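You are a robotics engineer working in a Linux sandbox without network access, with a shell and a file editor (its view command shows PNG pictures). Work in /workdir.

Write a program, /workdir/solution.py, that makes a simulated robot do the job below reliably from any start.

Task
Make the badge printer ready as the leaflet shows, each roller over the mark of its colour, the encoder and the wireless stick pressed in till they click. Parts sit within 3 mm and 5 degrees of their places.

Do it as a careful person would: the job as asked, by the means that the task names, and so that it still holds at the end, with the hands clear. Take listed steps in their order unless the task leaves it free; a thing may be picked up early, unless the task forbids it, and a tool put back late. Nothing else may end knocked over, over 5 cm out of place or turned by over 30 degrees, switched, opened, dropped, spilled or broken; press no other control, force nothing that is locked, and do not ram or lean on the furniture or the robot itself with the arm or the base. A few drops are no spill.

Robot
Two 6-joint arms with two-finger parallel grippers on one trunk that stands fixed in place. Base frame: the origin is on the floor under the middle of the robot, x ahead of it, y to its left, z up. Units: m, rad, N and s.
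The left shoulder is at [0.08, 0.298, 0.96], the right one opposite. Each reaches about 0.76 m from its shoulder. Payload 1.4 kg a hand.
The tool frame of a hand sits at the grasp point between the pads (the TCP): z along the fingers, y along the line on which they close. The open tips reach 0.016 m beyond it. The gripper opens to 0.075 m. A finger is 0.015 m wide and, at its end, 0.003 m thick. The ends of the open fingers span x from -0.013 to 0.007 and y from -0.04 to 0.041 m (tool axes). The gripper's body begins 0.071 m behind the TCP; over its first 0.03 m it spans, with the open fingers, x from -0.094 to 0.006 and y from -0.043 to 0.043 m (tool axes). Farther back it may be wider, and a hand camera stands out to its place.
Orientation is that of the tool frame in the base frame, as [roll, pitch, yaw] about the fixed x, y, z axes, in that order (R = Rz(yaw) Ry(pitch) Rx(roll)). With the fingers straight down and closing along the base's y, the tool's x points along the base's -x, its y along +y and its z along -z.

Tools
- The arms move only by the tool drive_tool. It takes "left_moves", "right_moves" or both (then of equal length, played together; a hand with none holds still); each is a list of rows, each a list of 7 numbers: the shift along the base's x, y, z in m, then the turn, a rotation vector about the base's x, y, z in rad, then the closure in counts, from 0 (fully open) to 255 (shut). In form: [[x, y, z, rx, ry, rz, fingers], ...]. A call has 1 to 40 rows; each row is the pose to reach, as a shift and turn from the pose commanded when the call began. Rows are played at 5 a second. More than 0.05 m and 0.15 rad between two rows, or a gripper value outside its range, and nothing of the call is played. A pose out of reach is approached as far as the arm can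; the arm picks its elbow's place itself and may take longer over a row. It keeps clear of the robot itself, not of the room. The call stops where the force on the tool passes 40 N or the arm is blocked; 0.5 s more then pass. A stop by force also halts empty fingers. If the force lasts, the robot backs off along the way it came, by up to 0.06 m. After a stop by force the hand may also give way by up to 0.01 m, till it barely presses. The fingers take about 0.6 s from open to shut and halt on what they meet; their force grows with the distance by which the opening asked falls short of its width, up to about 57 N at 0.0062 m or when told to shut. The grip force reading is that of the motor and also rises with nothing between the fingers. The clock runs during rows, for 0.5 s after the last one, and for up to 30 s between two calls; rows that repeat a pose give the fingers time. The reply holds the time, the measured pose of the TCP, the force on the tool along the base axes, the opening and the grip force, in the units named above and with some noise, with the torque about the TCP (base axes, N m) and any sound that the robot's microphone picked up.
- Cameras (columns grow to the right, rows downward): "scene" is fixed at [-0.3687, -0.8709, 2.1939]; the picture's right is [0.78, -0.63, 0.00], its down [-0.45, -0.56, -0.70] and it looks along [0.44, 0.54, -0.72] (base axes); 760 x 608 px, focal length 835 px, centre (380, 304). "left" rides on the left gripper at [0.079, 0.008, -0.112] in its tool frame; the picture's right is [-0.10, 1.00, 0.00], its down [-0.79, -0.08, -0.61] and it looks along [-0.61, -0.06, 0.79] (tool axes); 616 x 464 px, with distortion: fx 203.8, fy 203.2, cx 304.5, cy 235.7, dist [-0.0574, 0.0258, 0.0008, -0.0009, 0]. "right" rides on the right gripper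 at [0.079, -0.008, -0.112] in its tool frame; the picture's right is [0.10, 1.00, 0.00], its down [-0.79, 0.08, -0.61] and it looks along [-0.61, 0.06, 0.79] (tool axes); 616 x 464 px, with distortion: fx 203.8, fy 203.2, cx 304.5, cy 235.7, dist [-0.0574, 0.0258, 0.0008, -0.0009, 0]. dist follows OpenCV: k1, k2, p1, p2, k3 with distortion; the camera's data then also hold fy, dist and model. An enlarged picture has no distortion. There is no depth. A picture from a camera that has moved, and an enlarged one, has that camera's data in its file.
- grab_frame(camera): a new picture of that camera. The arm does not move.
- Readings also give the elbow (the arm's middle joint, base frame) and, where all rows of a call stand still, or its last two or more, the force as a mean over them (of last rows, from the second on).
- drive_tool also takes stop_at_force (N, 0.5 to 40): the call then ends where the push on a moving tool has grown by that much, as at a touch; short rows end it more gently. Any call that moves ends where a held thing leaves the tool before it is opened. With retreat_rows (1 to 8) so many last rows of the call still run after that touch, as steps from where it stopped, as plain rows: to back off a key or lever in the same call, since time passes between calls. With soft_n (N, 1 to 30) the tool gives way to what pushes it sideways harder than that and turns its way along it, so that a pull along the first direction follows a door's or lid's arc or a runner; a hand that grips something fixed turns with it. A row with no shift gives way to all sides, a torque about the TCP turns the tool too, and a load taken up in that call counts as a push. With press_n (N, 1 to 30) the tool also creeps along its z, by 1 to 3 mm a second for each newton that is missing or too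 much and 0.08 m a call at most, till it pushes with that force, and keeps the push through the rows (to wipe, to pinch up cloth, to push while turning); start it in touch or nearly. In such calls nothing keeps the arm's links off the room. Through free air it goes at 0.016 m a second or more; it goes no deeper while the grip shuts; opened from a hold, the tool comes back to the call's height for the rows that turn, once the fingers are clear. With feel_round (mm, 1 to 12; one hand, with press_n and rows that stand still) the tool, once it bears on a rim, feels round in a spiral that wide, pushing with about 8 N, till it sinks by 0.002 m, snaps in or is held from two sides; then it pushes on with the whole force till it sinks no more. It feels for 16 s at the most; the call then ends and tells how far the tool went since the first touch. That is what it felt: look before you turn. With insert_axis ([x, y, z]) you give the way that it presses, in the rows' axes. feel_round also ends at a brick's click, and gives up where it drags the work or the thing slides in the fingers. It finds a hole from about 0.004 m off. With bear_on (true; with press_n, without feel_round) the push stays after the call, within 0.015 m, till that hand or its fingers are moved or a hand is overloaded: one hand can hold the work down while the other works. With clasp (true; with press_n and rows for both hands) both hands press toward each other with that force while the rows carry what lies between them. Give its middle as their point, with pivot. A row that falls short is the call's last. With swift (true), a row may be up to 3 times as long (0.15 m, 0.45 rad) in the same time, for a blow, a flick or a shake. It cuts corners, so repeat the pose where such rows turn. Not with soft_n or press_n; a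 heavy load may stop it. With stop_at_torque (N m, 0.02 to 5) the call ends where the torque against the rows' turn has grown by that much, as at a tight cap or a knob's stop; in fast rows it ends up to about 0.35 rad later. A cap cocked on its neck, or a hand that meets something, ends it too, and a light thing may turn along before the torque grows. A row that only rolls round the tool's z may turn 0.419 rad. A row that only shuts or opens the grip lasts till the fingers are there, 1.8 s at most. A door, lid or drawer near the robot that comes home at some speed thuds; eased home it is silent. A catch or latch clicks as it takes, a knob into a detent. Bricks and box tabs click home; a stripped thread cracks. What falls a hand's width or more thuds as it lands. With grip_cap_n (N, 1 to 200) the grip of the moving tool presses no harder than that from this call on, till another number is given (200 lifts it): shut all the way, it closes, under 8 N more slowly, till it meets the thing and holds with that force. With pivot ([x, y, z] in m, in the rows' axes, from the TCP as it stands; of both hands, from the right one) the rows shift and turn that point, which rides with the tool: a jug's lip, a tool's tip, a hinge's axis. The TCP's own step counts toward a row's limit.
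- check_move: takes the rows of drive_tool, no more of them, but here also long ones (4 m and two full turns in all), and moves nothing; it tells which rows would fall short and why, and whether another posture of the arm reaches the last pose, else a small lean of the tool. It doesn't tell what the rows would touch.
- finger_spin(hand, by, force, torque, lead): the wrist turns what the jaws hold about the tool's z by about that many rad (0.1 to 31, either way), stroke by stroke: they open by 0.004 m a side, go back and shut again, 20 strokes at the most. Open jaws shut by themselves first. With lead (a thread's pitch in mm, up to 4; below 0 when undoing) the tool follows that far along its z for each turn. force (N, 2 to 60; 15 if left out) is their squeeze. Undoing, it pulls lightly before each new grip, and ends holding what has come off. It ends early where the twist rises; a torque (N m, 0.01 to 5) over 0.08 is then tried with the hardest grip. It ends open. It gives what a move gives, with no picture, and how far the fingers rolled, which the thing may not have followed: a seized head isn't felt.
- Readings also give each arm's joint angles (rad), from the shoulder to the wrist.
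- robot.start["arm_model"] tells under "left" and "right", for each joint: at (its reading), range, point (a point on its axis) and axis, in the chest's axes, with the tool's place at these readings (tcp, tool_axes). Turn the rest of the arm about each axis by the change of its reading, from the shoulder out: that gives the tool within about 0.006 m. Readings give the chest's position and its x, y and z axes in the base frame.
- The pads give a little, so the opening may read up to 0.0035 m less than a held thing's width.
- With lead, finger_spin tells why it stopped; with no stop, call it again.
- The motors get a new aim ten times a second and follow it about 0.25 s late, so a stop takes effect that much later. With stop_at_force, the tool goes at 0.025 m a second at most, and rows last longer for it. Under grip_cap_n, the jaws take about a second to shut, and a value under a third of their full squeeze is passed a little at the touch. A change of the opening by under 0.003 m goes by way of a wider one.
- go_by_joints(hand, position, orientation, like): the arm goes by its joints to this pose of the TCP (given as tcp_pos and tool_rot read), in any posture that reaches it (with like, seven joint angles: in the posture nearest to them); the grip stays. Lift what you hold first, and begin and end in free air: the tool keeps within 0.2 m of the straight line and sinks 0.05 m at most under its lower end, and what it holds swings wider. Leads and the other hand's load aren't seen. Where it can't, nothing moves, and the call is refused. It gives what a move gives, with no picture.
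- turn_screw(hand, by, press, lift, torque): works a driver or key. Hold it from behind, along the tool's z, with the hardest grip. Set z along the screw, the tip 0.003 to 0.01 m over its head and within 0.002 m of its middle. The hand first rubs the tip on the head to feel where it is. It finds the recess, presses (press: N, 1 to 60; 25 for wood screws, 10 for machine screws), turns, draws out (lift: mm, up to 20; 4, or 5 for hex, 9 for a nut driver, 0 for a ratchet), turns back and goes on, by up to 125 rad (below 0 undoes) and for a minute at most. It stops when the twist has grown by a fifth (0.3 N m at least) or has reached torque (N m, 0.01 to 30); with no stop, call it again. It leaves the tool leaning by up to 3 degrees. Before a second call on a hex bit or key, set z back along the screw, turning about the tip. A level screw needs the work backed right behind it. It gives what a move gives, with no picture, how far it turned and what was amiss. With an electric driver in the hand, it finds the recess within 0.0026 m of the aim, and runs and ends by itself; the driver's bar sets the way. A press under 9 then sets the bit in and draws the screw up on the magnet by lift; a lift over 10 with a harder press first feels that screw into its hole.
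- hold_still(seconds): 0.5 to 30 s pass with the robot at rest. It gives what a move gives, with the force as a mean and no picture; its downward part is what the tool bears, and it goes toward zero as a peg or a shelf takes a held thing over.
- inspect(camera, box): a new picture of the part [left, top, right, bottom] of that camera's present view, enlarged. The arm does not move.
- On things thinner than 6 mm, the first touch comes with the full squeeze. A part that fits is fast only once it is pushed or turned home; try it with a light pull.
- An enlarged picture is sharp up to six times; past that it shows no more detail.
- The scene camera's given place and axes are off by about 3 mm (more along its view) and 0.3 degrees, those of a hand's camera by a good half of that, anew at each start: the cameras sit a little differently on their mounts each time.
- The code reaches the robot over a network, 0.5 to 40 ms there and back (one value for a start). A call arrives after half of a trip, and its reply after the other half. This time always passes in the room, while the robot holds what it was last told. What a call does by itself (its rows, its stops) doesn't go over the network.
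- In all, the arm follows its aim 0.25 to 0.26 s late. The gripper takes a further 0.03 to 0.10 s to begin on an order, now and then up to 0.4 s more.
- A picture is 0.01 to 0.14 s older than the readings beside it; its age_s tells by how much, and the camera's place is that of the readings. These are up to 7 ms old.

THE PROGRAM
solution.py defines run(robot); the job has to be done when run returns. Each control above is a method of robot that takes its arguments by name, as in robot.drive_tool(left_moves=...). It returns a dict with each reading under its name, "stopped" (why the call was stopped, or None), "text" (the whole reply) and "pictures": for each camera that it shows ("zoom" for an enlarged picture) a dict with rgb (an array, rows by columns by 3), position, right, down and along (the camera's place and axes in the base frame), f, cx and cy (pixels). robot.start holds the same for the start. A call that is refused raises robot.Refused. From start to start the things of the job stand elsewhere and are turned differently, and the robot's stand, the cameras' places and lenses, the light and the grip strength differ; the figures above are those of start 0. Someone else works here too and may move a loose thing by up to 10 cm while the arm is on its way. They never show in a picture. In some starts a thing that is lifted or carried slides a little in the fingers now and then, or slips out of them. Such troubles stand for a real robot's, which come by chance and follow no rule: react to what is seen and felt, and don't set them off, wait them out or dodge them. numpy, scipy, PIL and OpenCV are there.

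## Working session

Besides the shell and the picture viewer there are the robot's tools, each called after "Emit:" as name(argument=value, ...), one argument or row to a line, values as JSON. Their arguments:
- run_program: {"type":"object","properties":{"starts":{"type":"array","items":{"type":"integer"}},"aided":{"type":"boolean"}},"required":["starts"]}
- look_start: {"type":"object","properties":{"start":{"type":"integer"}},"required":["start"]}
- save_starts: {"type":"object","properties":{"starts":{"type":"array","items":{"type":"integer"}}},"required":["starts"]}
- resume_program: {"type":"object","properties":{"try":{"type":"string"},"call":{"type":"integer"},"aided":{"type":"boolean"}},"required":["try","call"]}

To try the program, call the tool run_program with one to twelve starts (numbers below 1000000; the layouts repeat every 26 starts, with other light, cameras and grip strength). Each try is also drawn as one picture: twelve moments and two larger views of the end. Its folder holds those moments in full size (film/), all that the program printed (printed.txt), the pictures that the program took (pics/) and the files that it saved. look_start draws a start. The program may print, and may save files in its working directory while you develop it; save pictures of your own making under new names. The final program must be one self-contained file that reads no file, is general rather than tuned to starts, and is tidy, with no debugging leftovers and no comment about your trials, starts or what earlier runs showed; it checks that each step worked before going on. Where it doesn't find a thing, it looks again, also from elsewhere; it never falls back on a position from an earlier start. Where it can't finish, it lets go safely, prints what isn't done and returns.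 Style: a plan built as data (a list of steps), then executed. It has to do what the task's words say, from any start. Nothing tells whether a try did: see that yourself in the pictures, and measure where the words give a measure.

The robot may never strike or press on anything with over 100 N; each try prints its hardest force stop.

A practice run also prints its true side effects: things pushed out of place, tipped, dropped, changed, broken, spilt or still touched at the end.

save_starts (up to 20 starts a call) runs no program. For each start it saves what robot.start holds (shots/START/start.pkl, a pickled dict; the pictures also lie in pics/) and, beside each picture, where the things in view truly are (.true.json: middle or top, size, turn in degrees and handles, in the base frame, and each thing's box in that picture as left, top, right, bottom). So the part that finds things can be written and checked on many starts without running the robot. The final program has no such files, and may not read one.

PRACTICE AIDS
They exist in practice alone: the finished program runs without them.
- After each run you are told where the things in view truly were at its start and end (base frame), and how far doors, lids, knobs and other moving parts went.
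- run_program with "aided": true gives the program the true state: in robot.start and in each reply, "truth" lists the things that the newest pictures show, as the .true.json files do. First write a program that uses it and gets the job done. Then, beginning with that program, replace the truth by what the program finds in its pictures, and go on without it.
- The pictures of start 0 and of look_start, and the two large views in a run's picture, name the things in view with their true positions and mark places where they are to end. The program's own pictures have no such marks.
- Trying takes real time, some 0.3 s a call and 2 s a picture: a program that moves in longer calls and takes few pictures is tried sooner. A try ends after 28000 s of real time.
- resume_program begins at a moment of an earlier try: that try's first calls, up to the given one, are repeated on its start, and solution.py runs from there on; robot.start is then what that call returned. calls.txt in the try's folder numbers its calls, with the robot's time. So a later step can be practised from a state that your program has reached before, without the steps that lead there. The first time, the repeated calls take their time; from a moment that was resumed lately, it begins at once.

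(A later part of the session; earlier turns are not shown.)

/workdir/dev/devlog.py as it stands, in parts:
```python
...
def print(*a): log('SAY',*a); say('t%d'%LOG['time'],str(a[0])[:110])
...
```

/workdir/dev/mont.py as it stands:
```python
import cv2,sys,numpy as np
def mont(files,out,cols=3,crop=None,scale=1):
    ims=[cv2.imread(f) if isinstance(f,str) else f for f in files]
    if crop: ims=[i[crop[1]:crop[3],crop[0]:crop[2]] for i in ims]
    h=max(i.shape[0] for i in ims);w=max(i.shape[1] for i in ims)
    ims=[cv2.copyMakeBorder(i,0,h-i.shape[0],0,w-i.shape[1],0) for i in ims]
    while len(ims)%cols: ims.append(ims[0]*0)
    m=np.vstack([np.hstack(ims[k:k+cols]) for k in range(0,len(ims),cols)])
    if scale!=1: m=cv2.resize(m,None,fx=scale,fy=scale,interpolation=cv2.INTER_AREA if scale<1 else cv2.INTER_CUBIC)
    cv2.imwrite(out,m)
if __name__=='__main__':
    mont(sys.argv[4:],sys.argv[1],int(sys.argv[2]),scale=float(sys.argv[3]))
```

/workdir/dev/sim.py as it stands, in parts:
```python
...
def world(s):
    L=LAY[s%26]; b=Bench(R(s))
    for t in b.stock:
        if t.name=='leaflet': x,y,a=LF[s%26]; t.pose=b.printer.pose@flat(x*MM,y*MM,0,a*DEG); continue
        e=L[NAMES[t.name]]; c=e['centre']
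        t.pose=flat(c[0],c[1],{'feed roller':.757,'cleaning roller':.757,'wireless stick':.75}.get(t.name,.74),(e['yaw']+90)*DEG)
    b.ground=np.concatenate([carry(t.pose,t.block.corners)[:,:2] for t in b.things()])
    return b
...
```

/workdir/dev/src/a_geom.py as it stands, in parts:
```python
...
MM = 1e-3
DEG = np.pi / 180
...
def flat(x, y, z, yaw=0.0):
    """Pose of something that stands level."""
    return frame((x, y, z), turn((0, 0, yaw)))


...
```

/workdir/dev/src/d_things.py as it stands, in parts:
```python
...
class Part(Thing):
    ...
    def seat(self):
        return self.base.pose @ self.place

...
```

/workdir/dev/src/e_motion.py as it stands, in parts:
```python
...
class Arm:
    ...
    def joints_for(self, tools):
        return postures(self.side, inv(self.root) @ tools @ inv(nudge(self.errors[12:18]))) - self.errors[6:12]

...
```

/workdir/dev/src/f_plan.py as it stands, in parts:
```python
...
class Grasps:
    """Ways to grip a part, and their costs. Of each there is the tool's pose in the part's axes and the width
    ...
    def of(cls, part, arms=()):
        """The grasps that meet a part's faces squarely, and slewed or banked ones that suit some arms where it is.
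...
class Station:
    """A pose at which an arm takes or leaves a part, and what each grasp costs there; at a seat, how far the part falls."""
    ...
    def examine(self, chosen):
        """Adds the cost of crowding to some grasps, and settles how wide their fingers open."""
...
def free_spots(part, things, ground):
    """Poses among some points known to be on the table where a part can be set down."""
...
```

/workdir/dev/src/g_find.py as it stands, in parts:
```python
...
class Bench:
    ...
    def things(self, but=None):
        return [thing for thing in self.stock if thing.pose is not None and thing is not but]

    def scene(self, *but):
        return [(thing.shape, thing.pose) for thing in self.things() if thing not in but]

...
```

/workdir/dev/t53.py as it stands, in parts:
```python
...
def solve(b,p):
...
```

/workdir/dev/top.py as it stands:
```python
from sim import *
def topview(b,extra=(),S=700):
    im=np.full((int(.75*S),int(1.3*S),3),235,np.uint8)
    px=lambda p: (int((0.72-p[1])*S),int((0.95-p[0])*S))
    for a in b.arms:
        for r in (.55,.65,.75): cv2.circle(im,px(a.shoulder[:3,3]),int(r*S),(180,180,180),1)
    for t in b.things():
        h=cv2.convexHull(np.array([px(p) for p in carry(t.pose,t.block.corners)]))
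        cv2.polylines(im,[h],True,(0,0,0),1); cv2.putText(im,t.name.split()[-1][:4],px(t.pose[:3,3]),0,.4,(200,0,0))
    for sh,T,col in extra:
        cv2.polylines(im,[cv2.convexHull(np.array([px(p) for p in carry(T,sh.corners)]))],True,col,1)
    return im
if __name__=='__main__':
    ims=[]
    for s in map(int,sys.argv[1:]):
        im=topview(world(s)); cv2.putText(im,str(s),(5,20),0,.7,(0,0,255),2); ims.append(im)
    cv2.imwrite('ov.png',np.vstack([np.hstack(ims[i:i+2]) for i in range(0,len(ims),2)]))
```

View /workdir/runs/027_start85/film.png

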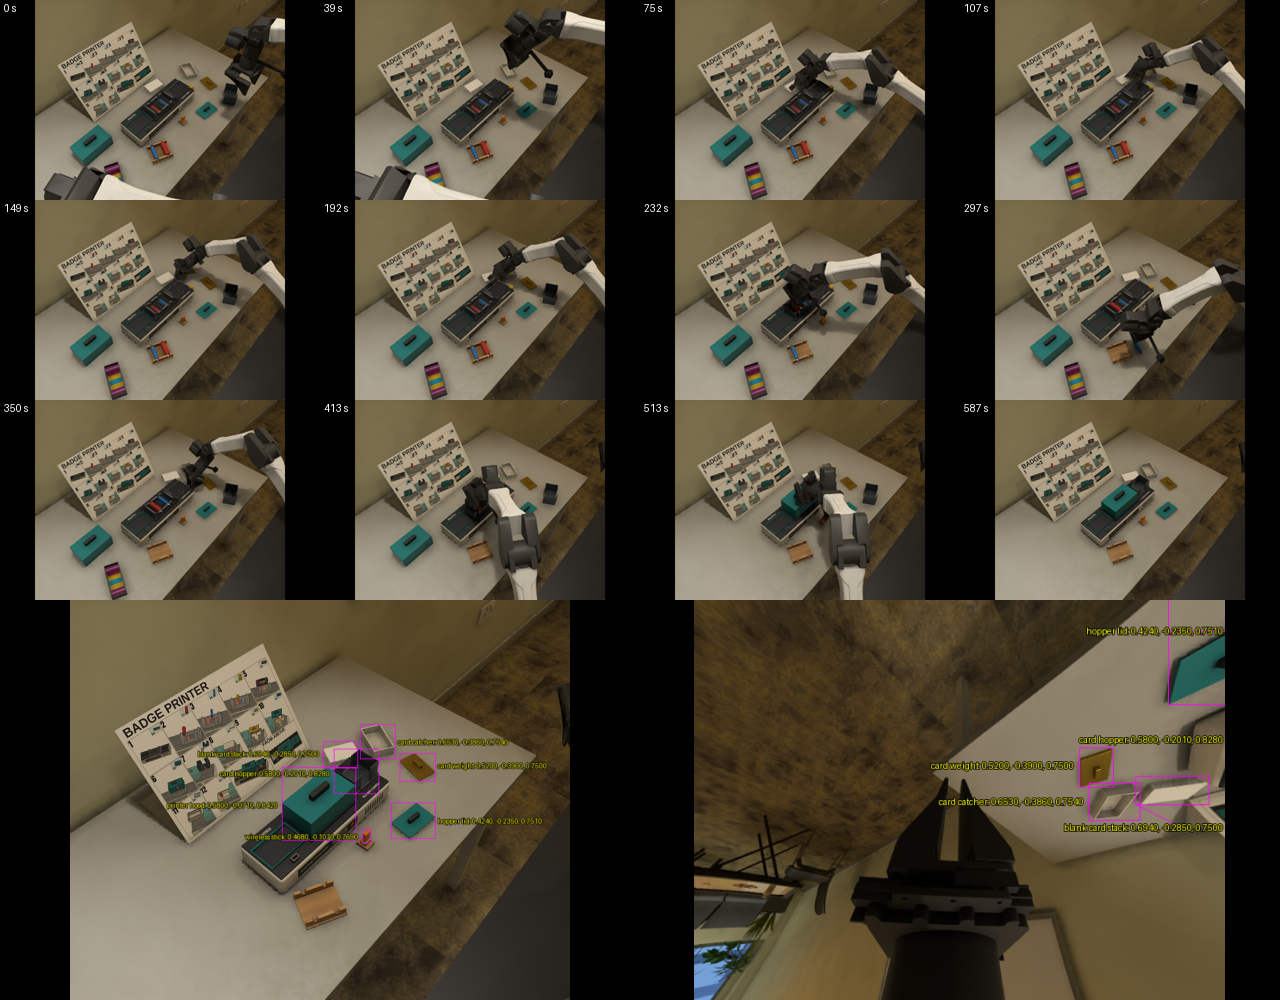

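View /workdir/runs/027_start89/film.png

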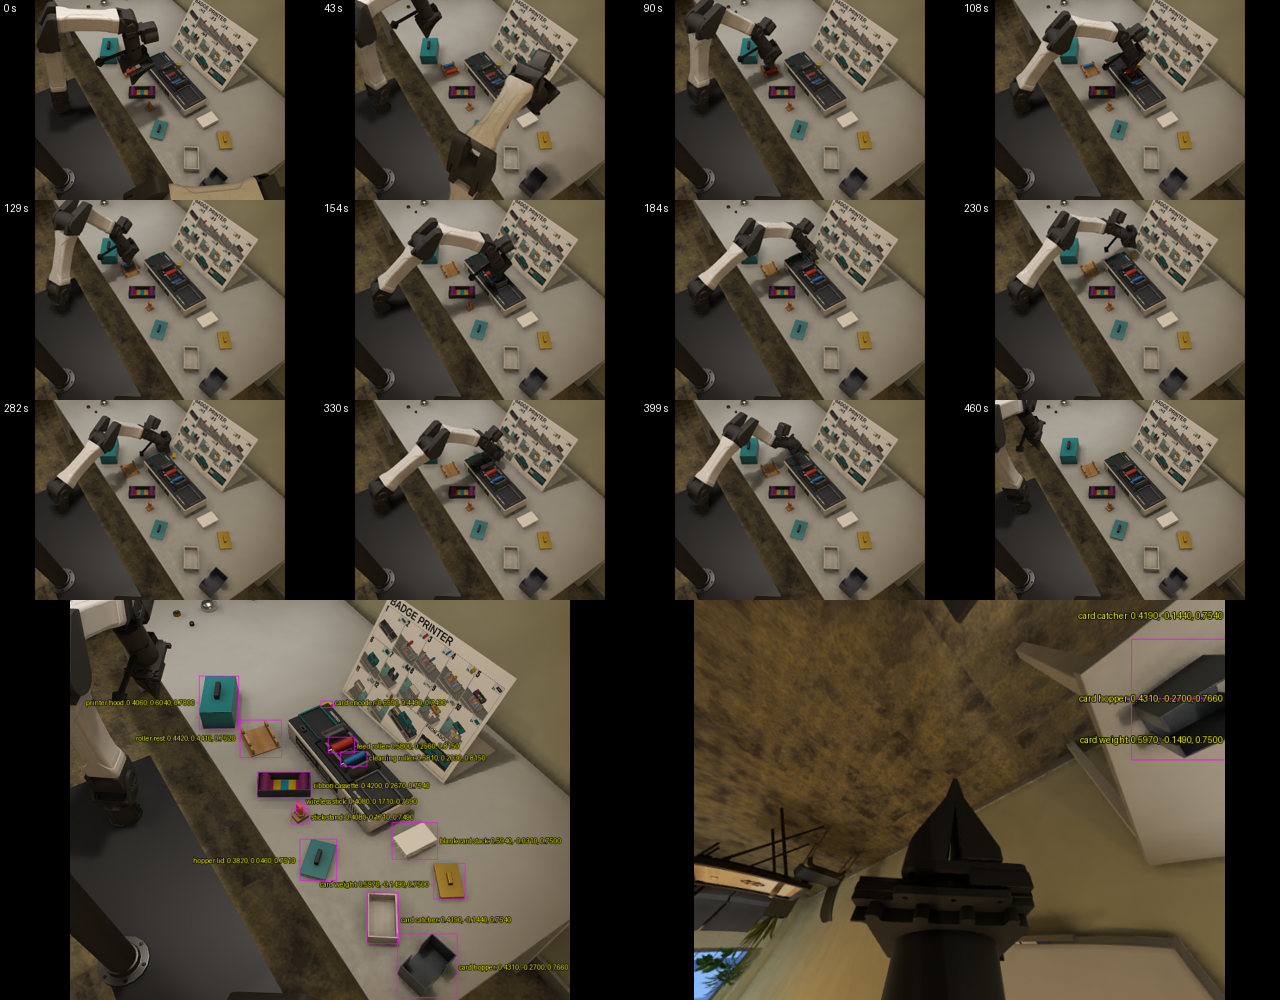

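```bash
cd /workdir/dev; cat lib.py | head -40; cat t47.py; cat > t54.py <<'E'
from t53 import *
b=world(7); p=b.parts['card stack']
for q in b.parts.values():
    if q is p: break
    q.pose=q.seat()
p.pose=flat(.694,-.285,.74,-28*DEG)
obs=b.scene(p)
for arms in ((),b.arms):
    g=Grasps.of(p,arms)
    for arm in b.arms:
        s=Station(arm,p,g,p.pose,obs,True); s.examine(np.flatnonzero(np.isfinite(s.costs))); c=g.costs+s.costs
        o=np.argsort(c)[:8]; print(arm.name,np.isfinite(c).sum())
        for k in o:
            if np.isfinite(c[k]): print('  %.1f w%d'%(c[k],g.met_widths[k]/MM),np.round(g.held[k][:3,3]/MM),np.round(arm.joints_for(s.tools[k])/DEG),'tilt%d'%(np.arccos(-s.tools[k][2,2])/DEG), 'du'[int(s.tools[k][2,0]>0)])
print(solve(b,p))
E
python t54.py; grep -n "SHOVED" -A3 ../runs/027_start85/log.txt | tail -8; sed -n '/SHOVE encoder left top from \[692/,/ROUND/p' ../runs/027_start89/log.txt | cut -c1-220
```

```text
import glob,json,pickle,os,sys,time
_d=os.path.dirname(os.path.abspath(__file__))
for _f in sorted(glob.glob(_d+'/src/*.py')): exec(compile(open(_f).read(),_f,'exec'))
from mont import mont
np.set_printoptions(precision=2,suppress=True,linewidth=170)
def loadpic(path):
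    p=json.load(open(path[:-4]+'.json')); p['rgb']=cv2.imread(path)[...,::-1].copy(); return p
def draw(view,items,others=(),k=1,gain=1.0,col=None):
    im=np.clip(view.rgb[...,::-1]*gain,0,255).astype(np.uint8)
    im=cv2.resize(im,None,fx=k,fy=k,interpolation=cv2.INTER_CUBIC)
    for i,(sh,T) in enumerate(items):
        s=Strokes(view,sh,T,[x for j,x in enumerate(items) if j!=i]+list(others))
        for a,t,l in zip(s.at,s.tangent,s.length):
            p=((a-t*l*.25+.5)*k-.5)*16;q=((a+t*l*.25+.5)*k-.5)*16
            cv2.line(im,tuple(int(x) for x in p),tuple(int(x) for x in q),col or [(0,255,0),(255,0,255),(0,255,255),(255,255,0)][i%4],1,cv2.LINE_AA,4)
    return im
from top import *
s=int(sys.argv[1]); name=sys.argv[2]; early=len(sys.argv)>3; b=world(s); part=b.parts[name]
now={t:t.pose for t in b.stock}
for n,p in b.parts.items():
    if p is part: break
    p.pose=p.seat()
later=[(t.shape,t.pose) for t in b.things() if t is not part]
if early:
    for t in now: t.pose=now[t]
ex=[]
for k in range(14):
    t0=time.time()
    c=taking_cost(part,part.pose,Grasps.of(part),b.arms,later,99); ca=taking_cost(part,part.pose,Grasps.of(part,b.arms),b.arms,later,99)
    print('at',np.round(part.pose[:2,3],3),'%.0f'%(heading(part.pose)/DEG),'cost %.1f askew %.1f'%(c,ca),'%.1fs'%(time.time()-t0))
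    if c<EASY: break
    r=plan_shove(part,b.arms,b.things(),b.ground,later)
    if r is None: print('none %.0fs'%(time.time()-t0)); break
    sh,arm,tool=r; T=part.pose@tool
    print('  ',arm.name,'top' if not sh.depth else 'side',np.round(sh.point*1000),np.round(part.pose[:3,:3]@sh.way*1000),'tilt %.0f'%(np.arccos(-T[2,2])/DEG),np.round(arm.joints_for(T)/DEG),'effort %.1f'%sh.best_tool(part,part.pose,b.arms,[(t.shape,t.pose) for t in b.things() if t is not part])[0],'%.0fs'%(time.time()-t0),flush=True)
    ex.append((fingers(0),T,(0,0,255))); part.pose=part.pose@sh.poses[-1]; ex.append((part.block,part.pose,(0,150,0)))
cv2.imwrite('sh%d.png'%s,topview(b,ex,1000))
left 0
right 0
left 0
right 75
  3.4 w60 [ -0. -38.  23.] [ -9.  70.  39.  35. -38. -40.] tilt50 d
  3.5 w60 [ -0. -38.  25.] [ -9.  70.  39.  35. -38. -40.] tilt50 d
  3.5 w64 [ -0. -26.  23.] [ -8.  72.  36.  35. -37. -39.] tilt50 d
  3.7 w63 [ -0. -26.  25.] [ -8.  72.  37.  36. -37. -39.] tilt50 d
  3.9 w57 [ -0. -26.  25.] [ -7.  69.  43.  31. -38. -52.] tilt50 d
  4.0 w57 [ -0. -38.  25.] [ -9.  68.  45.  31. -38. -53.] tilt50 d
  4.2 w57 [ -0. -37.  26.] [ -7.  69.  40.  38. -34. -54.] tilt45 d
  4.2 w60 [ -0. -37.  26.] [ -6.  65.  49.  28. -28. -44.] tilt45 d
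FAIL 6s
88-SHOVE card stack right top from [722.7 -238.8 152.1] to [690.0 -300.6 152.1] at [0.0 0.0 20.0] tilt35 [  5.  73.  32.  41.   7. 102.] c58 6s
89-  r p28 dq[7.6 4.8 -6.4 0.1 40.1 169.5] miss[-0.1 -0.4 0.8 -0.3 -0.4 -0.2] mm[-1.4 0.4 -0.1] gap0.0 t176 c60 
90-    pic22 card stack q0.66 n66 d[-0.7 -2.3 -0.3 0.0 0.4 -0.1] sd[1.9 2.4 1.4 0.3 0.3 0.5]
--
104:SHOVED [693.3 -304.9 150.2]
105-PLAN feed roller right cost1.1 w22 gap 39 tilt35d q[51 61 48 61 33 75] -> tilt35d q[29 57 46 46 15 25] to [590.4 -65.6 813.3]  c71 0.1s
106-  r p28 dq[52.7 -1.3 -5.7 31.3 28.7 -21.8] miss[0.3 0.3 0.0 -0.0 -0.1 0.5] mm[-2.0 1.8 -2.3] gap40.0 t206 c72 
107-    pic25 roller rest q0.47 n149 d[3.8 -3.0 1.6 -0.0 0.2 -0.2] sd[2.4 2.0 2.1 0.4 0.4 0.5]
SHOVE encoder left top from [692.0 413.9 53.8] to [699.6 483.5 53.8] at [0.0 0.0 20.0] tilt55 [ 20.  67.  61.   2.  17. -76.] c169 2s
  l p28 dq[4.9 2.6 10.3 -21.1 17.3 -17.7] miss[0.2 0.3 -0.3 0.7 -0.0 -0.1] mm[-1.2 2.2 -2.6] gap0.0 t393 c170 
    pic56 encoder q0.59 n8 d[-0.3 0.1 -0.1 0.0 0.0 0.0] sd[2.5 2.0 1.3 0.3 0.3 1.5]
  l p8 dq[-0.3 4.7 -0.5 -4.8 0.0 0.0] miss[-0.1 0.0 -0.6 0.2 -0.1 -0.0] mm[2.6 0.1 2.9] gap0.0 t396 c172 
  l p5 dq[0.0 0.0 0.0 0.9 0.0 0.3] miss[-0.1 -0.0 0.0 -0.2 0.0 -0.0] mm[0.8 -0.6 1.1] gap0.0 t397 c174 
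  l p8 dq[0.1 0.8 0.4 -1.4 0.0 -0.2] miss[-0.1 0.3 -0.3 0.2 0.0 0.1] mm[0.3 -0.8 -1.8] gap0.0 t399 c175 
  l p5 dq[0.3 0.0 0.0 -0.3 0.7 0.0] miss[-0.1 0.1 -0.1 0.2 0.0 -0.0] mm[-0.0 -1.3 -0.7] gap0.0 t400 c176 
  l p8 dq[-0.1 0.2 0.2 -0.5 -0.7 -0.0] miss[0.1 -0.1 -0.1 -0.2 -0.0 0.0] mm[0.7 1.7 1.5] gap0.0 t402 c177 
  l p4 dq[6.5 7.6 -17.1 11.4 5.2 4.4] miss[0.2 0.9 0.3 4.0 1.8 0.6] mm[-14.6 -8.7 -19.5] gap0.0 t409 c178 
  l p8 dq[0.0 -0.5 0.2 0.2 0.0 0.0] miss[-0.1 -0.6 0.6 0.3 0.3 -0.1] mm[-0.9 -2.6 2.8] gap0.0 t411 c179 
  l p28 dq[0.1 -8.0 1.6 6.5 0.0 0.0] miss[-0.1 -0.4 0.6 -0.4 -0.0 0.0] mm[-0.0 -0.8 1.9] gap0.0 t414 c180 
    pic58 WIDE q0.11 n3 d[3.9 25.3 -0.2 0.0 0.0 -7.4] sd[13.2 13.2 1.4 0.3 0.3 12.0]
    pic58 WIDE q0.17 n5 d[-23.6 14.4 0.1 0.0 0.0 0.3] sd[13.2 13.2 1.4 0.3 0.3 12.0]
    pic58 WIDE q0.03 n0 d[-1.9 7.1 -0.0 -0.0 0.0 -2.1] sd[13.2 13.2 1.4 0.3 0.3 12.0]
    pic58 encoder q0.13 n4 d[1.9 2.4 -0.5 0.0 0.0 -5.5] sd[5.5 5.5 1.4 0.3 0.3 5.0]
    pic58 encoder q0.12 n4 d[2.4 2.6 -1.4 0.2 -0.0 -1.9] sd[6.5 6.6 3.8 0.7 0.7 5.1]
SAY encoder: it is not where it was left
  l p28 dq[-7.4 -46.6 8.9 49.9 -16.0 86.1] miss[0.2 -0.2 -0.1 0.5 0.1 0.1] mm[-2.2 0.7 0.8] gap0.0 t420 c182 
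  r p28 dq[73.3 20.4 -46.6 0.9 8.9 19.4] miss[-0.0 -0.4 0.8 0.1 -0.2 0.1] mm[-2.8 -0.6 -1.9] gap0.0 t425 c183 
    pic59 ? q0.65 n480 d[-0.6 -3.2 1.4 -0.1 -0.1 -0.3] sd[2.1 2.4 1.7 0.3 0.3 0.3]
    pic60 ? q0.53 n35 d[0.0 0.1 0.1 0.0 0.0 -0.0] sd[0.3 0.3 0.3 0.1 0.1 0.1]
    pic60 ? q0.53 n36 d[-0.1 0.2 0.9 -0.0 -0.0 0.0] sd[5.3 4.9 4.3 0.6 0.6 0.6]
    pic62 ? q0.65 n314 d[-0.9 0.7 2.2 -0.0 0.0 0.1] sd[3.2 2.7 2.6 0.3 0.3 0.3]
    pic61 card weight q0.68 n27 d[-0.2 -0.0 -0.1 0.0 -0.0 -0.0] sd[0.7 0.8 0.9 0.2 0.2 0.4]
    pic62 card weight q0.67 n27 d[-0.1 0.0 -0.1 0.0 -0.0 -0.0] sd[0.5 0.4 0.8 0.2 0.2 0.4]
    pic61 card stack q0.54 n5 d[0.2 0.0 -0.0 0.0 -0.0 0.1] sd[0.4 0.5 0.6 0.2 0.2 0.5]
    pic61 card stack q0.63 n4 d[0.7 0.8 -0.2 0.1 -0.1 0.1] sd[4.9 4.9 3.8 0.6 0.6 0.8]
    pic62 card stack q0.65 n25 d[0.2 -0.2 -0.2 0.0 -0.0 0.0] sd[0.4 0.5 0.6 0.2 0.2 0.5]
    pic59 encoder q0.74 n9 d[0.1 -0.0 -0.0 0.0 -0.9 0.0] sd[1.2 0.7 0.7 0.2 3.2 0.2]
ROUND [59, 60, 61, 62] prin1.00 leaf0.79 rest0.45 stan0.45 enco0.57 cass0.45 hood0.45 hopp0.45 stac0.58 weig0.61 lid0.45 catc0.45
```

```bash
cd /workdir/runs; for r in 027_start89 027_start85 027_start86; do echo == $r; grep -E "^SHOVE| p4 " -B1 $r/log.txt | awk '/^PLAN/{exit} {print}' | grep -E "^SHOVE| p[48] " | cut -c1-200 | head -44; done
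```

```text
== 027_start89
SHOVE none
  l p4 dq[0.0 1.0 0.0 0.0 0.0 0.0] miss[-0.1 -0.2 -0.1 0.1 -0.0 -0.0] mm[0.5 -0.8 2.4] gap20.1 t113 c43 REL[-0.9 -0.6 11.4 0.1 0.8 -0.3]
  l p4 dq[0.1 0.8 0.6 -1.4 0.0 0.1] miss[-0.0 -0.1 -0.0 0.2 0.0 -0.1] mm[-0.5 -0.5 1.1] gap20.1 t115 c44 REL[-0.5 -0.5 3.5 0.0 0.9 -0.3]
  l p4 dq[0.1 0.5 0.4 -0.9 0.0 0.1] miss[-0.1 -0.3 -0.0 0.2 -0.0 0.0] mm[-0.3 -0.5 2.2] gap20.1 t117 c45 REL[-0.2 -0.5 0.2 0.1 0.8 -0.4]
  l p4 dq[0.0 1.2 0.0 0.0 0.0 0.0] miss[0.0 0.1 -0.4 0.1 0.1 0.1] mm[1.3 -0.2 1.5] gap14.4 t150 c64 REL[-0.1 0.1 10.5 0.0 0.5 -0.1]
  l p4 dq[-0.0 0.6 1.0 -1.6 -0.0 -0.0] miss[-0.1 -0.0 -0.2 -0.0 -0.1 -0.0] mm[1.3 -0.6 1.3] gap14.4 t152 c65 REL[1.3 -0.6 2.8 0.0 0.2 -0.1]
  l p4 dq[0.0 -0.1 1.3 -1.2 0.0 0.0] miss[-0.0 -0.0 -0.4 0.5 -0.0 -0.0] mm[0.3 -0.5 2.0] gap14.4 t154 c66 REL[0.3 -0.5 0.0 -0.0 0.2 -0.1]
SHOVE encoder left top from [693.7 310.3 49.5] to [699.1 339.8 49.5] at [0.0 0.0 20.0] tilt29 [  6.  71.  33.  49.   1. -86.] c70 7s
  l p8 dq[-0.1 0.1 0.5 -0.6 0.0 -0.1] miss[0.1 0.0 -1.7 0.5 -0.0 -0.3] mm[5.8 1.5 9.2] gap0.0 t179 c77 
  l p4 dq[2.8 4.2 -7.2 4.2 1.5 2.8] miss[0.8 0.7 -1.0 0.1 -1.4 -0.1] mm[1.2 13.7 -2.0] gap0.0 t184 c78 
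SHOVED [705.0 344.7 50.7]
SHOVE encoder left top from [705.0 344.7 50.7] to [709.8 374.3 50.7] at [-6.0 0.0 20.0] tilt35 [  4.  72.  30.  49. -18. -86.] c81 5s
  l p8 dq[-0.2 -0.2 1.1 -0.6 -0.4 -0.1] miss[0.1 -0.1 -0.6 0.4 0.0 -0.0] mm[1.9 0.8 4.1] gap0.0 t211 c92 
  l p4 dq[2.9 2.7 -4.8 1.7 1.5 2.7] miss[0.8 0.6 -0.8 0.6 -1.3 0.2] mm[-2.3 12.8 -2.3] gap0.0 t214 c93 
SHOVED [716.1 383.3 52.0]
SHOVE encoder left top from [716.1 383.3 52.0] to [720.3 413.0 52.0] at [0.0 0.0 20.0] tilt55 [14. 72. 37. 24. 27. 22.] c96 2s
  l p8 dq[0.1 1.2 -1.3 0.8 0.7 0.1] miss[-0.1 0.1 -0.9 0.2 0.3 0.2] mm[3.5 -0.7 5.1] gap0.0 t243 c106 
  l p4 dq[2.9 4.0 -7.9 5.7 1.8 2.0] miss[1.5 1.5 0.1 0.9 -1.1 0.5] mm[-11.3 17.8 -20.8] gap0.0 t247 c107 
SHOVED [714.7 380.5 51.6]
SHOVE encoder left top from [714.7 380.5 51.6] to [719.1 410.2 51.6] at [0.0 0.0 20.0] tilt54 [14. 71. 42. 21. 27. 22.] c110 7s
  l p8 dq[-0.0 0.8 -0.4 0.1 -0.0 -0.2] miss[0.0 -0.7 0.4 -0.2 -0.0 0.0] mm[1.0 0.5 5.9] gap0.0 t277 c120 
  l p4 dq[2.8 4.9 -9.4 6.1 2.1 2.2] miss[1.2 1.4 0.3 0.4 -1.5 0.4] mm[-9.9 16.5 -20.2] gap0.0 t282 c121 
SHOVED [713.1 380.5 51.4]
SHOVE encoder left top from [713.1 380.5 51.4] to [717.6 410.1 51.4] at [0.0 0.0 20.0] tilt54 [14. 71. 42. 21. 27. 22.] c124 3s
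  l p8 dq[-0.1 0.2 0.7 -0.7 -0.2 -0.0] miss[-0.0 -0.1 -0.6 0.0 0.0 -0.0] mm[3.1 0.5 4.9] gap0.0 t309 c135 
  l p4 dq[2.8 4.2 -8.3 5.9 2.0 2.2] miss[1.3 1.4 0.3 0.7 -0.8 0.5] mm[-10.6 15.5 -19.8] gap0.0 t314 c136 
SHOVED [712.4 380.2 51.5]
SHOVE encoder left top from [712.4 380.2 51.5] to [716.8 409.9 51.5] at [0.0 0.0 20.0] tilt35 [ 3. 73. 31. 43. -4. 86.] c139 3s
  l p8 dq[0.2 -0.3 1.2 -1.0 0.9 0.1] miss[-0.0 -0.1 -0.5 0.5 0.2 -0.1] mm[0.8 -1.1 2.8] gap0.0 t338 c148 
  l p4 dq[3.0 2.9 -5.4 2.5 1.5 2.6] miss[0.8 -0.0 0.7 -0.8 -1.1 -0.1] mm[-2.5 11.7 -1.8] gap0.0 t342 c149 
SHOVED [720.4 421.8 53.3]
SHOVE encoder left top from [720.4 421.8 53.3] to [692.8 409.9 53.3] at [0.0 0.0 20.0] tilt44 [ 15.  74.  33.  31.   1. -57.] c152 2s
SHOVED [692.0 413.9 53.8]
SHOVE encoder left top from [692.0 413.9 53.8] to [699.6 483.5 53.8] at [0.0 0.0 20.0] tilt55 [ 20.  67.  61.   2.  17. -76.] c169 2s
  l p8 dq[-0.1 0.2 0.2 -0.5 -0.7 -0.0] miss[0.1 -0.1 -0.1 -0.2 -0.0 0.0] mm[0.7 1.7 1.5] gap0.0 t402 c177 
  l p4 dq[6.5 7.6 -17.1 11.4 5.2 4.4] miss[0.2 0.9 0.3 4.0 1.8 0.6] mm[-14.6 -8.7 -19.5] gap0.0 t409 c178 
SHOVE none
== 027_start85
SHOVE card stack right top from [717.1 -193.8 169.8] to [704.7 -262.7 169.8] at [0.0 0.0 20.0] tilt35 [  9.  73.  34.  40.   6. 102.] c20 6s
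  r p8 dq[-0.2 0.7 -0.1 -1.2 -0.6 -0.3] miss[0.0 -0.2 -0.0 0.3 -0.0 -0.0] mm[-0.4 0.3 1.4] gap0.0 t77 c32 
  r p4 dq[-7.1 -5.8 12.1 -7.0 -4.0 -5.8] miss[-0.9 -0.3 0.5 0.7 1.8 -0.1] mm[-3.2 -15.4 -3.1] gap0.0 t83 c33 
SHOVED [708.7 -273.9 167.0]
SHOVE card stack right top from [708.7 -273.9 167.0] to [730.6 -294.4 167.0] at [0.0 0.0 20.0] tilt50 [ -5.  69.  51.  12. -18.  75.] c36 8s
  r p8 dq[-0.1 0.6 -0.1 -0.7 -0.4 -0.1] miss[0.1 -0.0 -0.0 -0.4 -0.0 -0.1] mm[1.2 1.5 1.5] gap0.0 t110 c44 
  r p4 dq[-2.0 6.2 -13.4 8.1 -1.3 -1.2] miss[-0.7 0.6 0.3 -1.9 2.8 0.1] mm[4.0 -16.0 -6.2] gap0.0 t116 c45 
SHOVED [708.8 -273.0 165.9]
SHOVE card stack right side from [708.8 -273.0 165.9] to [724.9 -240.0 155.4] at [18.9 43.0 8.0] tilt45 [ -6.  69.  41.  39. -34. -71.] c48 14s
  r p8 dq[0.1 1.8 0.7 -2.9 0.1 0.5] miss[-0.0 0.1 -0.0 0.1 0.0 -0.0] mm[-0.4 -0.3 -0.7] gap0.0 t149 c54 
  r p4 dq[5.1 1.3 -2.2 -2.0 2.7 5.1] miss[0.1 0.2 -0.3 0.2 -0.4 0.3] mm[-0.5 2.2 -0.6] gap0.0 t153 c55 
SHOVED [722.7 -238.8 152.1]
SHOVE card stack right top from [722.7 -238.8 152.1] to [690.0 -300.6 152.1] at [0.0 0.0 20.0] tilt35 [  5.  73.  32.  41.   7. 102.] c58 6s
  r p8 dq[0.2 0.7 -0.5 0.1 0.4 -0.1] miss[0.0 -0.4 0.4 -0.1 -0.2 0.1] mm[-0.4 0.5 2.1] gap0.0 t185 c67 
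  r p4 dq[-6.6 -9.5 19.5 -10.5 -3.6 -5.5] miss[-0.7 -0.2 0.5 0.8 1.4 0.2] mm[-4.4 -11.6 -3.1] gap0.0 t192 c68 
SHOVED [693.3 -304.9 150.2]
  r p4 dq[0.0 1.2 0.0 0.0 0.0 0.0] miss[-0.0 0.1 0.1 -0.1 -0.0 0.0] mm[-0.2 -0.1 -1.1] gap20.3 t237 c91 REL[-0.9 -1.1 7.9 -0.2 1.0 -0.1]
  r p4 dq[0.1 0.7 -0.2 -0.5 0.0 0.1] miss[0.0 0.0 0.0 -0.2 0.0 -0.0] mm[0.4 0.2 0.0] gap20.3 t238 c92 REL[0.4 0.2 3.1 -0.2 0.8 -0.0]
  l p8 dq[-0.0 1.0 2.8 -3.5 0.1 -0.2] miss[-0.0 -0.0 -0.2 0.1 -0.2 0.0] mm[0.9 -0.5 0.9] gap14.6 t275 c109 
  l p4 dq[-0.0 0.6 0.9 -1.6 -0.0 -0.0] miss[0.0 -0.2 -0.5 0.7 0.0 -0.1] mm[0.3 -0.1 3.6] gap14.6 t278 c110 
  l p4 dq[-0.0 0.6 0.4 -1.0 -0.0 -0.0] miss[0.0 -0.6 -0.4 1.0 0.0 0.0] mm[0.1 -0.0 6.2] gap14.6 t280 c111 
  r p4 dq[0.0 1.1 0.0 0.0 0.0 0.0] miss[-0.0 -0.1 0.0 0.0 0.1 0.1] mm[-0.1 -0.2 0.6] gap14.4 t328 c137 REL[-1.0 -1.0 9.7 -0.2 1.0 -0.5]
  r p4 dq[0.1 0.9 0.4 -1.3 0.0 0.1] miss[-0.0 -0.1 0.2 -0.0 -0.1 -0.0] mm[-0.7 -0.2 -0.1] gap14.4 t330 c138 REL[-0.7 -0.2 0.6 -0.2 1.1 -0.4]
  r p4 dq[0.0 1.2 0.0 0.0 0.0 0.0] miss[0.0 -0.3 0.0 -0.1 0.0 0.0] mm[0.6 0.6 2.7] gap16.9 t369 c157 REL[-0.4 0.2 5.8 -0.2 0.5 -0.1]
  l p4 dq[0.0 0.8 0.0 0.0 0.0 0.0] miss[-0.0 -0.4 -0.1 0.1 0.0 0.1] mm[0.2 -0.9 4.5] gap29.5 t438 c193 REL[-0.4 -1.1 11.7 0.2 -0.0 -0.5]
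  l p4 dq[0.1 0.4 1.2 -1.7 0.1 0.1] miss[-0.1 -0.2 -0.2 -0.0 -0.1 -0.0] mm[0.3 -1.8 3.0] gap29.5 t440 c194 REL[0.5 -1.9 6.3 0.0 -0.4 -0.6]
  l p4 dq[0.1 -0.2 1.2 -1.0 0.1 0.1] miss[-0.0 -0.0 -0.4 0.2 0.0 0.1] mm[0.9 -0.8 2.8] gap29.5 t442 c195 REL[1.0 -0.8 5.9 -0.0 -0.6 -0.6]
  l p4 dq[0.0 1.0 0.0 0.0 0.0 0.0] miss[-0.0 0.1 -0.2 0.2 -0.2 -0.1] mm[-0.1 0.1 -0.1] gap55.6 t485 c218 REL[-0.8 0.0 33.9 -0.3 1.0 0.1]
  l p4 dq[0.0 0.7 0.7 -1.5 0.0 0.0] miss[0.0 -0.1 -0.1 -0.1 0.0 0.0] mm[0.4 -0.4 1.6] gap55.6 t487 c219 REL[0.7 -0.6 26.6 -0.5 0.8 0.1]
  l p4 dq[-0.0 0.4 1.4 -1.8 -0.0 -0.0] miss[0.0 0.0 0.1 -0.5 0.1 0.1] mm[0.8 -0.3 0.2] gap55.6 t490 c220 REL[1.2 -0.4 17.8 -0.6 0.6 0.0]
  l p4 dq[-0.1 0.4 1.4 -1.7 -0.0 -0.0] miss[0.0 0.1 -0.1 0.1 0.1 -0.1] mm[0.3 0.1 -1.1] gap55.6 t492 c221 REL[0.1 0.2 7.8 -0.6 0.7 0.0]
  l p4 dq[-0.0 0.8 0.6 -1.4 -0.0 -0.0] miss[0.0 -0.5 -0.5 0.6 -0.3 0.0] mm[1.1 0.2 7.1] gap55.6 t494 c222 REL[1.6 0.1 5.9 -0.7 0.3 0.3]
  l p4 dq[-0.1 0.4 1.1 -1.5 -0.1 -0.1] miss[-0.2 -0.3 -0.6 0.2 -0.9 0.2] mm[1.1 -0.5 7.2] gap55.6 t496 c223 REL[2.2 -0.2 5.4 -0.6 -0.5 0.8]
  l p8 push5 dq[-0.0 0.2 0.1 -0.3 -0.0 -0.0] miss[-0.0 -0.1 -0.2 0.2 -0.1 0.1] mm[0.4 -0.2 2.1] gap55.6 t500 c224 REL[2.8 -0.3 5.6 -0.6 -0.6 0.8]
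  l p4 dq[-0.2 0.1 1.7 -1.7 -0.2 -0.1] miss[0.0 -0.2 -1.1 0.8 -0.2 0.2] mm[2.2 -0.7 7.6] gap55.6 t502 c225 REL[2.9 -0.6 5.7 -0.6 -1.1 0.9]
  l p4 dq[0.0 1.0 0.0 0.0 0.0 0.0] miss[0.0 -0.1 -0.1 0.0 -0.1 0.1] mm[0.5 -0.1 1.8] gap55.6 t519 c238 REL[0.8 0.4 3.6 -0.1 0.8 0.1]
  l p4 dq[-0.1 0.5 0.4 -0.9 -0.1 -0.0] miss[0.1 -0.0 -0.4 0.3 0.1 0.2] mm[1.0 -0.1 2.2] gap55.6 t520 c239 REL[1.5 -0.0 0.2 -0.0 0.7 -0.0]
  r p4 dq[0.0 1.4 0.0 0.0 0.0 0.0] miss[0.1 -0.3 0.2 -0.1 -0.0 0.0] mm[0.2 0.8 1.9] gap2.0 t570 c263 REL[-1.0 1.2 7.0 -0.1 0.7 -0.0]
  r p4 dq[-0.1 0.7 0.8 -1.5 -0.1 -0.1] miss[0.0 -0.3 -0.0 0.0 0.1 0.1] mm[0.6 -0.1 2.5] gap2.0 t572 c264 REL[1.0 -0.1 0.6 -0.1 0.4 -0.1]
== 027_start86
SHOVE card stack right top from [790.8 -158.3 29.9] to [730.1 -193.3 29.9] at [0.0 0.0 20.0] tilt65 [10. 87. 22.  8. 13. 69.] c20 1s
SHOVED [736.7 -191.8 28.4]
SHOVE card stack right side from [736.7 -191.8 28.4] to [759.3 -171.5 46.4] at [-27.0 -30.1 8.0] tilt54 [ 8. 68. 55.  7. 26. 84.] c41 1s
  r p8 dq[-0.0 2.5 -0.2 -2.4 -0.2 -0.0] miss[0.1 0.2 -0.5 0.6 0.1 -0.1] mm[0.0 0.7 -0.8] gap0.0 t120 c47 
  r p4 dq[1.6 12.0 -25.7 13.9 1.2 1.2] miss[0.1 0.2 -0.8 0.0 0.3 0.3] mm[2.8 0.8 3.6] gap0.0 t129 c49 
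SHOVED [759.9 -173.2 54.7]
SHOVE card stack right top from [759.9 -173.2 54.7] to [690.2 -166.8 54.7] at [0.0 0.0 20.0] tilt65 [10. 75. 47. -6. 13. 70.] c52 1s
SHOVED [692.7 -166.1 55.9]
  l p4 dq[0.0 0.9 0.0 0.0 0.0 0.0] miss[0.0 -0.1 0.1 -0.2 -0.0 -0.0] mm[0.2 0.0 0.1] gap20.2 t204 c82 REL[-1.0 0.2 9.2 -0.0 1.0 0.2]
  l p4 dq[-0.0 0.7 0.7 -1.4 -0.0 -0.0] miss[-0.0 0.2 -0.4 0.1 -0.0 -0.0] mm[0.8 -0.2 0.2] gap20.2 t206 c83 REL[0.8 -0.2 0.4 -0.0 0.9 0.2]
  l p4 dq[0.0 1.2 0.0 0.0 0.0 0.0] miss[0.0 -0.1 -0.2 0.1 0.0 -0.0] mm[0.7 0.1 1.5] gap14.4 t249 c106 REL[-1.0 0.5 10.5 -0.2 1.0 0.2]
  l p4 dq[-0.0 0.8 0.6 -1.4 -0.0 -0.0] miss[-0.0 -0.0 -0.3 0.4 -0.0 0.1] mm[0.2 -0.2 1.6] gap14.4 t251 c107 REL[0.2 -0.2 3.2 -0.1 1.0 0.1]
  l p4 dq[0.0 0.3 0.7 -1.0 0.0 0.0] miss[-0.0 -0.2 -0.3 0.3 -0.0 -0.0] mm[0.3 -0.4 2.5] gap14.4 t253 c108 REL[0.3 -0.4 0.5 -0.1 0.9 0.1]
  l p4 dq[0.0 1.3 0.0 0.0 0.0 0.0] miss[0.1 -0.2 -0.0 0.0 0.0 -0.1] mm[0.5 0.4 1.6] gap29.3 t307 c140 REL[-0.8 0.2 4.7 -0.1 1.3 1.7]
  l p4 dq[0.0 1.1 0.0 0.0 0.0 0.0] miss[0.0 -0.1 0.1 -0.2 0.1 -0.0] mm[0.5 0.1 0.4] gap57.6 t393 c183 REL[0.2 0.5 7.4 -1.1 -0.4 -179.9]
  l p4 dq[-0.1 0.4 1.4 -1.8 -0.0 -0.1] miss[0.1 0.2 -0.7 0.5 0.0 0.1] mm[0.9 0.5 1.7] gap57.6 t395 c184 REL[0.9 0.5 0.2 -1.1 -0.4 -179.9]
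  l p4 dq[0.0 1.3 0.0 0.0 0.0 0.0] miss[0.0 -0.1 -0.1 0.0 -0.0 -0.0] mm[0.4 0.2 1.0] gap55.6 t438 c209 REL[-0.3 1.3 35.1 0.6 0.9 0.2]
  l p4 dq[-0.2 0.5 1.3 -1.8 -0.1 -0.1] miss[0.1 0.1 -0.3 -0.0 0.1 -0.1] mm[1.8 0.2 1.3] gap55.6 t440 c210 REL[2.1 -0.1 27.4 0.3 0.7 0.4]
  l p4 dq[-0.1 -0.1 2.2 -2.1 -0.0 -0.1] miss[0.1 0.1 -0.0 -0.1 -0.0 -0.0] mm[0.7 0.7 -0.3] gap55.6 t443 c211 REL[0.8 0.8 18.2 0.3 0.6 0.5]
  l p4 dq[-0.1 0.3 1.6 -1.9 -0.1 -0.1] miss[0.2 -0.3 0.1 -0.0 0.1 0.1] mm[0.4 1.1 2.0] gap55.6 t445 c212 REL[0.8 1.1 11.3 0.2 0.3 0.5]
  l p4 dq[-0.2 0.4 1.4 -1.8 -0.1 -0.2] miss[0.0 -0.0 -0.4 0.4 0.1 -0.2] mm[0.5 -0.4 2.1] gap55.6 t448 c213 REL[0.5 -0.5 4.4 0.1 0.3 0.7]
  l p4 dq[0.0 0.3 1.1 -1.4 0.0 0.0] miss[-0.0 -0.2 0.1 -0.2 -0.0 0.1] mm[0.6 -0.2 1.1] gap55.6 t449 c214 REL[1.0 -0.1 -0.8 0.1 0.0 0.6]
  r p4 dq[0.0 0.9 0.0 0.0 0.0 0.0] miss[0.0 -0.2 0.1 -0.1 0.1 0.1] mm[0.6 0.0 1.5] gap2.0 t490 c233 REL[-0.8 -0.6 6.7 -0.2 0.5 -0.2]
  r p4 dq[0.0 0.8 0.6 -1.4 0.0 0.0] miss[-0.1 -0.3 0.0 0.0 -0.2 -0.1] mm[0.3 -0.1 2.0] gap2.0 t493 c234 REL[0.3 0.1 0.2 -0.0 0.4 -0.2]
  r p4 dq[0.0 0.8 0.0 0.0 0.0 0.0] miss[0.0 0.1 0.1 -0.4 0.1 0.2] mm[0.4 0.5 -1.2] gap53.6 t550 c262 REL[-0.1 0.5 43.8 0.9 -0.0 180.0]
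  r p4 dq[-0.1 0.1 0.2 -0.3 -0.0 -0.1] miss[0.1 -0.0 -0.4 0.5 -0.0 -0.1] mm[-0.3 0.9 2.0] gap53.6 t552 c263 REL[-0.4 0.9 44.0 -0.9 0.0 -179.9]
  l p4 dq[0.0 1.0 0.0 0.0 0.0 0.0] miss[0.0 -0.3 0.1 -0.1 -0.1 -0.0] mm[0.6 0.5 2.5] gap27.6 t661 c317 REL[-0.7 1.5 27.6 -1.6 0.3 -179.9]
  l p4 dq[-0.1 0.8 0.7 -1.5 -0.1 -0.1] miss[-0.0 -0.2 -0.6 0.3 0.1 -0.3] mm[1.4 -1.6 4.3] gap27.6 t663 c318 REL[1.5 -1.9 22.9 -1.1 -0.4 -179.7]
  l p4 dq[0.1 -0.0 2.1 -2.1 0.0 0.1] miss[0.0 0.0 -0.3 0.2 0.0 -0.0] mm[0.8 -0.1 1.2] gap27.6 t666 c319 REL[0.9 -0.2 15.1 -1.0 -0.5 -179.6]
  l p4 dq[-0.0 0.4 1.4 -1.8 -0.0 -0.0] miss[0.1 0.0 0.4 -0.6 -0.0 -0.0] mm[0.3 0.6 -1.8] gap27.6 t668 c320 REL[0.4 0.5 4.3 -0.8 -0.6 -179.5]
  l p4 dq[-0.1 0.4 0.7 -1.1 -0.0 -0.1] miss[-0.0 -0.4 -0.0 0.1 0.0 0.1] mm[0.3 -0.2 3.0] gap27.6 t670 c321 REL[0.5 -0.2 1.1 -0.4 -0.7 -179.6]
  l p4 dq[0.0 1.2 0.0 0.0 0.0 0.0] miss[-0.0 -0.2 0.0 -0.1 -0.0 -0.0] mm[0.6 -0.7 2.1] gap35.2 t717 c347 REL[0.1 -0.2 4.2 0.9 -0.3 179.5]
  l p4 dq[0.0 0.2 1.1 -1.3 0.0 0.0] miss[-0.1 -0.1 -0.6 0.3 0.0 0.0] mm[1.0 -1.6 3.4] gap35.2 t719 c348 REL[1.1 -1.7 1.4 0.4 -0.0 179.4]
  r p8 dq[0.2 2.7 0.7 -3.4 -0.1 0.2] miss[0.0 0.3 -0.6 0.6 -0.2 -0.0] mm[0.2 0.9 -0.3] gap59.3 t764 c366 
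  r p4 dq[-0.1 1.5 0.5 -2.0 -0.0 -0.1] miss[0.1 0.0 0.0 -0.3 -0.0 0.1] mm[0.2 1.2 0.2] gap59.3 t766 c367 
  l p4 dq[0.0 1.0 0.0 0.0 0.0 0.0] miss[0.1 -0.4 0.3 -0.4 -0.1 -0.0] mm[0.9 0.7 1.5] gap59.2 t842 c399 REL[-0.7 0.2 4.5 0.1 0.1 -0.0]
  l p4 dq[-0.0 0.5 0.6 -1.1 0.0 -0.0] miss[-0.0 -0.6 0.5 -0.2 0.0 -0.0] mm[-0.8 -0.4 2.0] gap59.2 t844 c400 REL[-0.6 -0.4 0.1 0.1 -0.0 -0.0]
  l p4 dq[0.0 1.5 0.0 0.0 0.0 0.0] miss[-0.1 -0.3 0.1 0.0 0.2 -0.1] mm[-0.0 -1.2 1.8] gap8.3 t894 c426 REL[-1.6 -1.0 6.8 -0.7 1.5 -1.8]
```

```bash
cd /workdir/dev; cp -r src src_bak6; cat > t55.py <<'E'
from t53 import *
b=world(7); p=b.parts['card stack']
for q in b.parts.values():
    if q is p: break
    q.pose=q.seat()
for x,y,a in [(.43,-.36,0),(.43,-.36,90),(.55,-.32,90),(.55,-.32,45),(.40,-.33,60)]:
    p.pose=flat(x,y,.74,a*DEG); print(x,y,a,solve(b,p),flush=True)
sp=free_spots(p,b.things(),b.ground); print(len(sp)); 
for st in (0,): 
    s=sp[sp[:,2,2]>.9]; print(np.unique(np.round(s[:,:2,3],3),axis=0).tolist())
E
python t55.py; cat top.py
```

```text
0.43 -0.36 0 FAIL 9s
0.43 -0.36 90 FAIL 8s
0.55 -0.32 90 FAIL 11s
0.55 -0.32 45 FAIL 10s
0.4 -0.33 60 FAIL 10s
6280
[[0.39, -0.363], [0.39, -0.338], [0.415, -0.388], [0.415, -0.363], [0.415, -0.338], [0.415, -0.038], [0.415, -0.013], [0.44, -0.038], [0.44, 0.187], [0.44, 0.212], [0.44, 0.237], [0.465, 0.187], [0.465, 0.212], [0.465, 0.237], [0.465, 0.262], [0.465, 0.287], [0.49, 0.187], [0.49, 0.212], [0.49, 0.237], [0.49, 0.262], [0.49, 0.287], [0.515, 0.187], [0.515, 0.212], [0.515, 0.237], [0.515, 0.262], [0.515, 0.287], [0.54, 0.187], [0.54, 0.212], [0.54, 0.237], [0.54, 0.262], [0.54, 0.287], [0.565, 0.187], [0.565, 0.212], [0.565, 0.237], [0.565, 0.262], [0.565, 0.287], [0.59, 0.187], [0.59, 0.212], [0.59, 0.237], [0.59, 0.262], [0.59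, 0.287], [0.615, 0.187], [0.615, 0.212], [0.615, 0.237], [0.615, 0.262], [0.615, 0.287], [0.64, 0.187], [0.64, 0.212], [0.64, 0.237], [0.64, 0.262], [0.64, 0.287], [0.665, 0.162], [0.665, 0.187], [0.665, 0.212], [0.665, 0.237], [0.665, 0.262], [0.665, 0.287], [0.69, -0.288], [0.69, 0.137], [0.69, 0.162], [0.69, 0.187], [0.69, 0.212], [0.69, 0.237], [0.69, 0.262], [0.69, 0.287], [0.715, -0.313], [0.715, -0.288], [0.715, -0.263], [0.715, -0.238], [0.715, -0.213], [0.715, -0.188], [0.715, -0.163], [0.715, -0.138], [0.715, -0.113], [0.715, -0.088], [0.715, -0.063], [0.715, -0.038], [0.715, -0.013], [0.715, 0.012], [0.715, 0.037], [0.715, 0.062], [0.715, 0.087], [0.715, 0.112], [0.715, 0.137], [0.715, 0.162], [0.715, 0.187], [0.715, 0.212], [0.715, 0.237], [0.715, 0.262], [0.74, -0.338], [0.74, -0.313], [0.74, -0.288], [0.74, -0.263], [0.74, -0.238], [0.74, -0.213], [0.74, -0.188], [0.74, -0.163], [0.74, -0.138], [0.74, -0.113], [0.74, -0.088], [0.74, -0.063], [0.74, -0.038], [0.74, -0.013], [0.74, 0.012], [0.74, 0.037], [0.74, 0.062], [0.74, 0.087], [0.74, 0.187], [0.74, 0.212], [0.74, 0.237], [0.74, 0.262], [0.765, -0.338], [0.765, -0.313], [0.765, 0.212], [0.765, 0.237], [0.79, 0.212]]
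from sim import *
def topview(b,extra=(),S=700):
    im=np.full((int(.75*S),int(1.3*S),3),235,np.uint8)
    px=lambda p: (int((0.72-p[1])*S),int((0.95-p[0])*S))
    for a in b.arms:
        for r in (.55,.65,.75): cv2.circle(im,px(a.shoulder[:3,3]),int(r*S),(180,180,180),1)
    for t in b.things():
        h=cv2.convexHull(np.array([px(p) for p in carry(t.pose,t.block.corners)]))
        cv2.polylines(im,[h],True,(0,0,0),1); cv2.putText(im,t.name.split()[-1][:4],px(t.pose[:3,3]),0,.4,(200,0,0))
    for sh,T,col in extra:
        cv2.polylines(im,[cv2.convexHull(np.array([px(p) for p in carry(T,sh.corners)]))],True,col,1)
    return im
if __name__=='__main__':
    ims=[]
    for s in map(int,sys.argv[1:]):
        im=topview(world(s)); cv2.putText(im,str(s),(5,20),0,.7,(0,0,255),2); ims.append(im)
    cv2.imwrite('ov.png',np.vstack([np.hstack(ims[i:i+2]) for i in range(0,len(ims),2)]))
```

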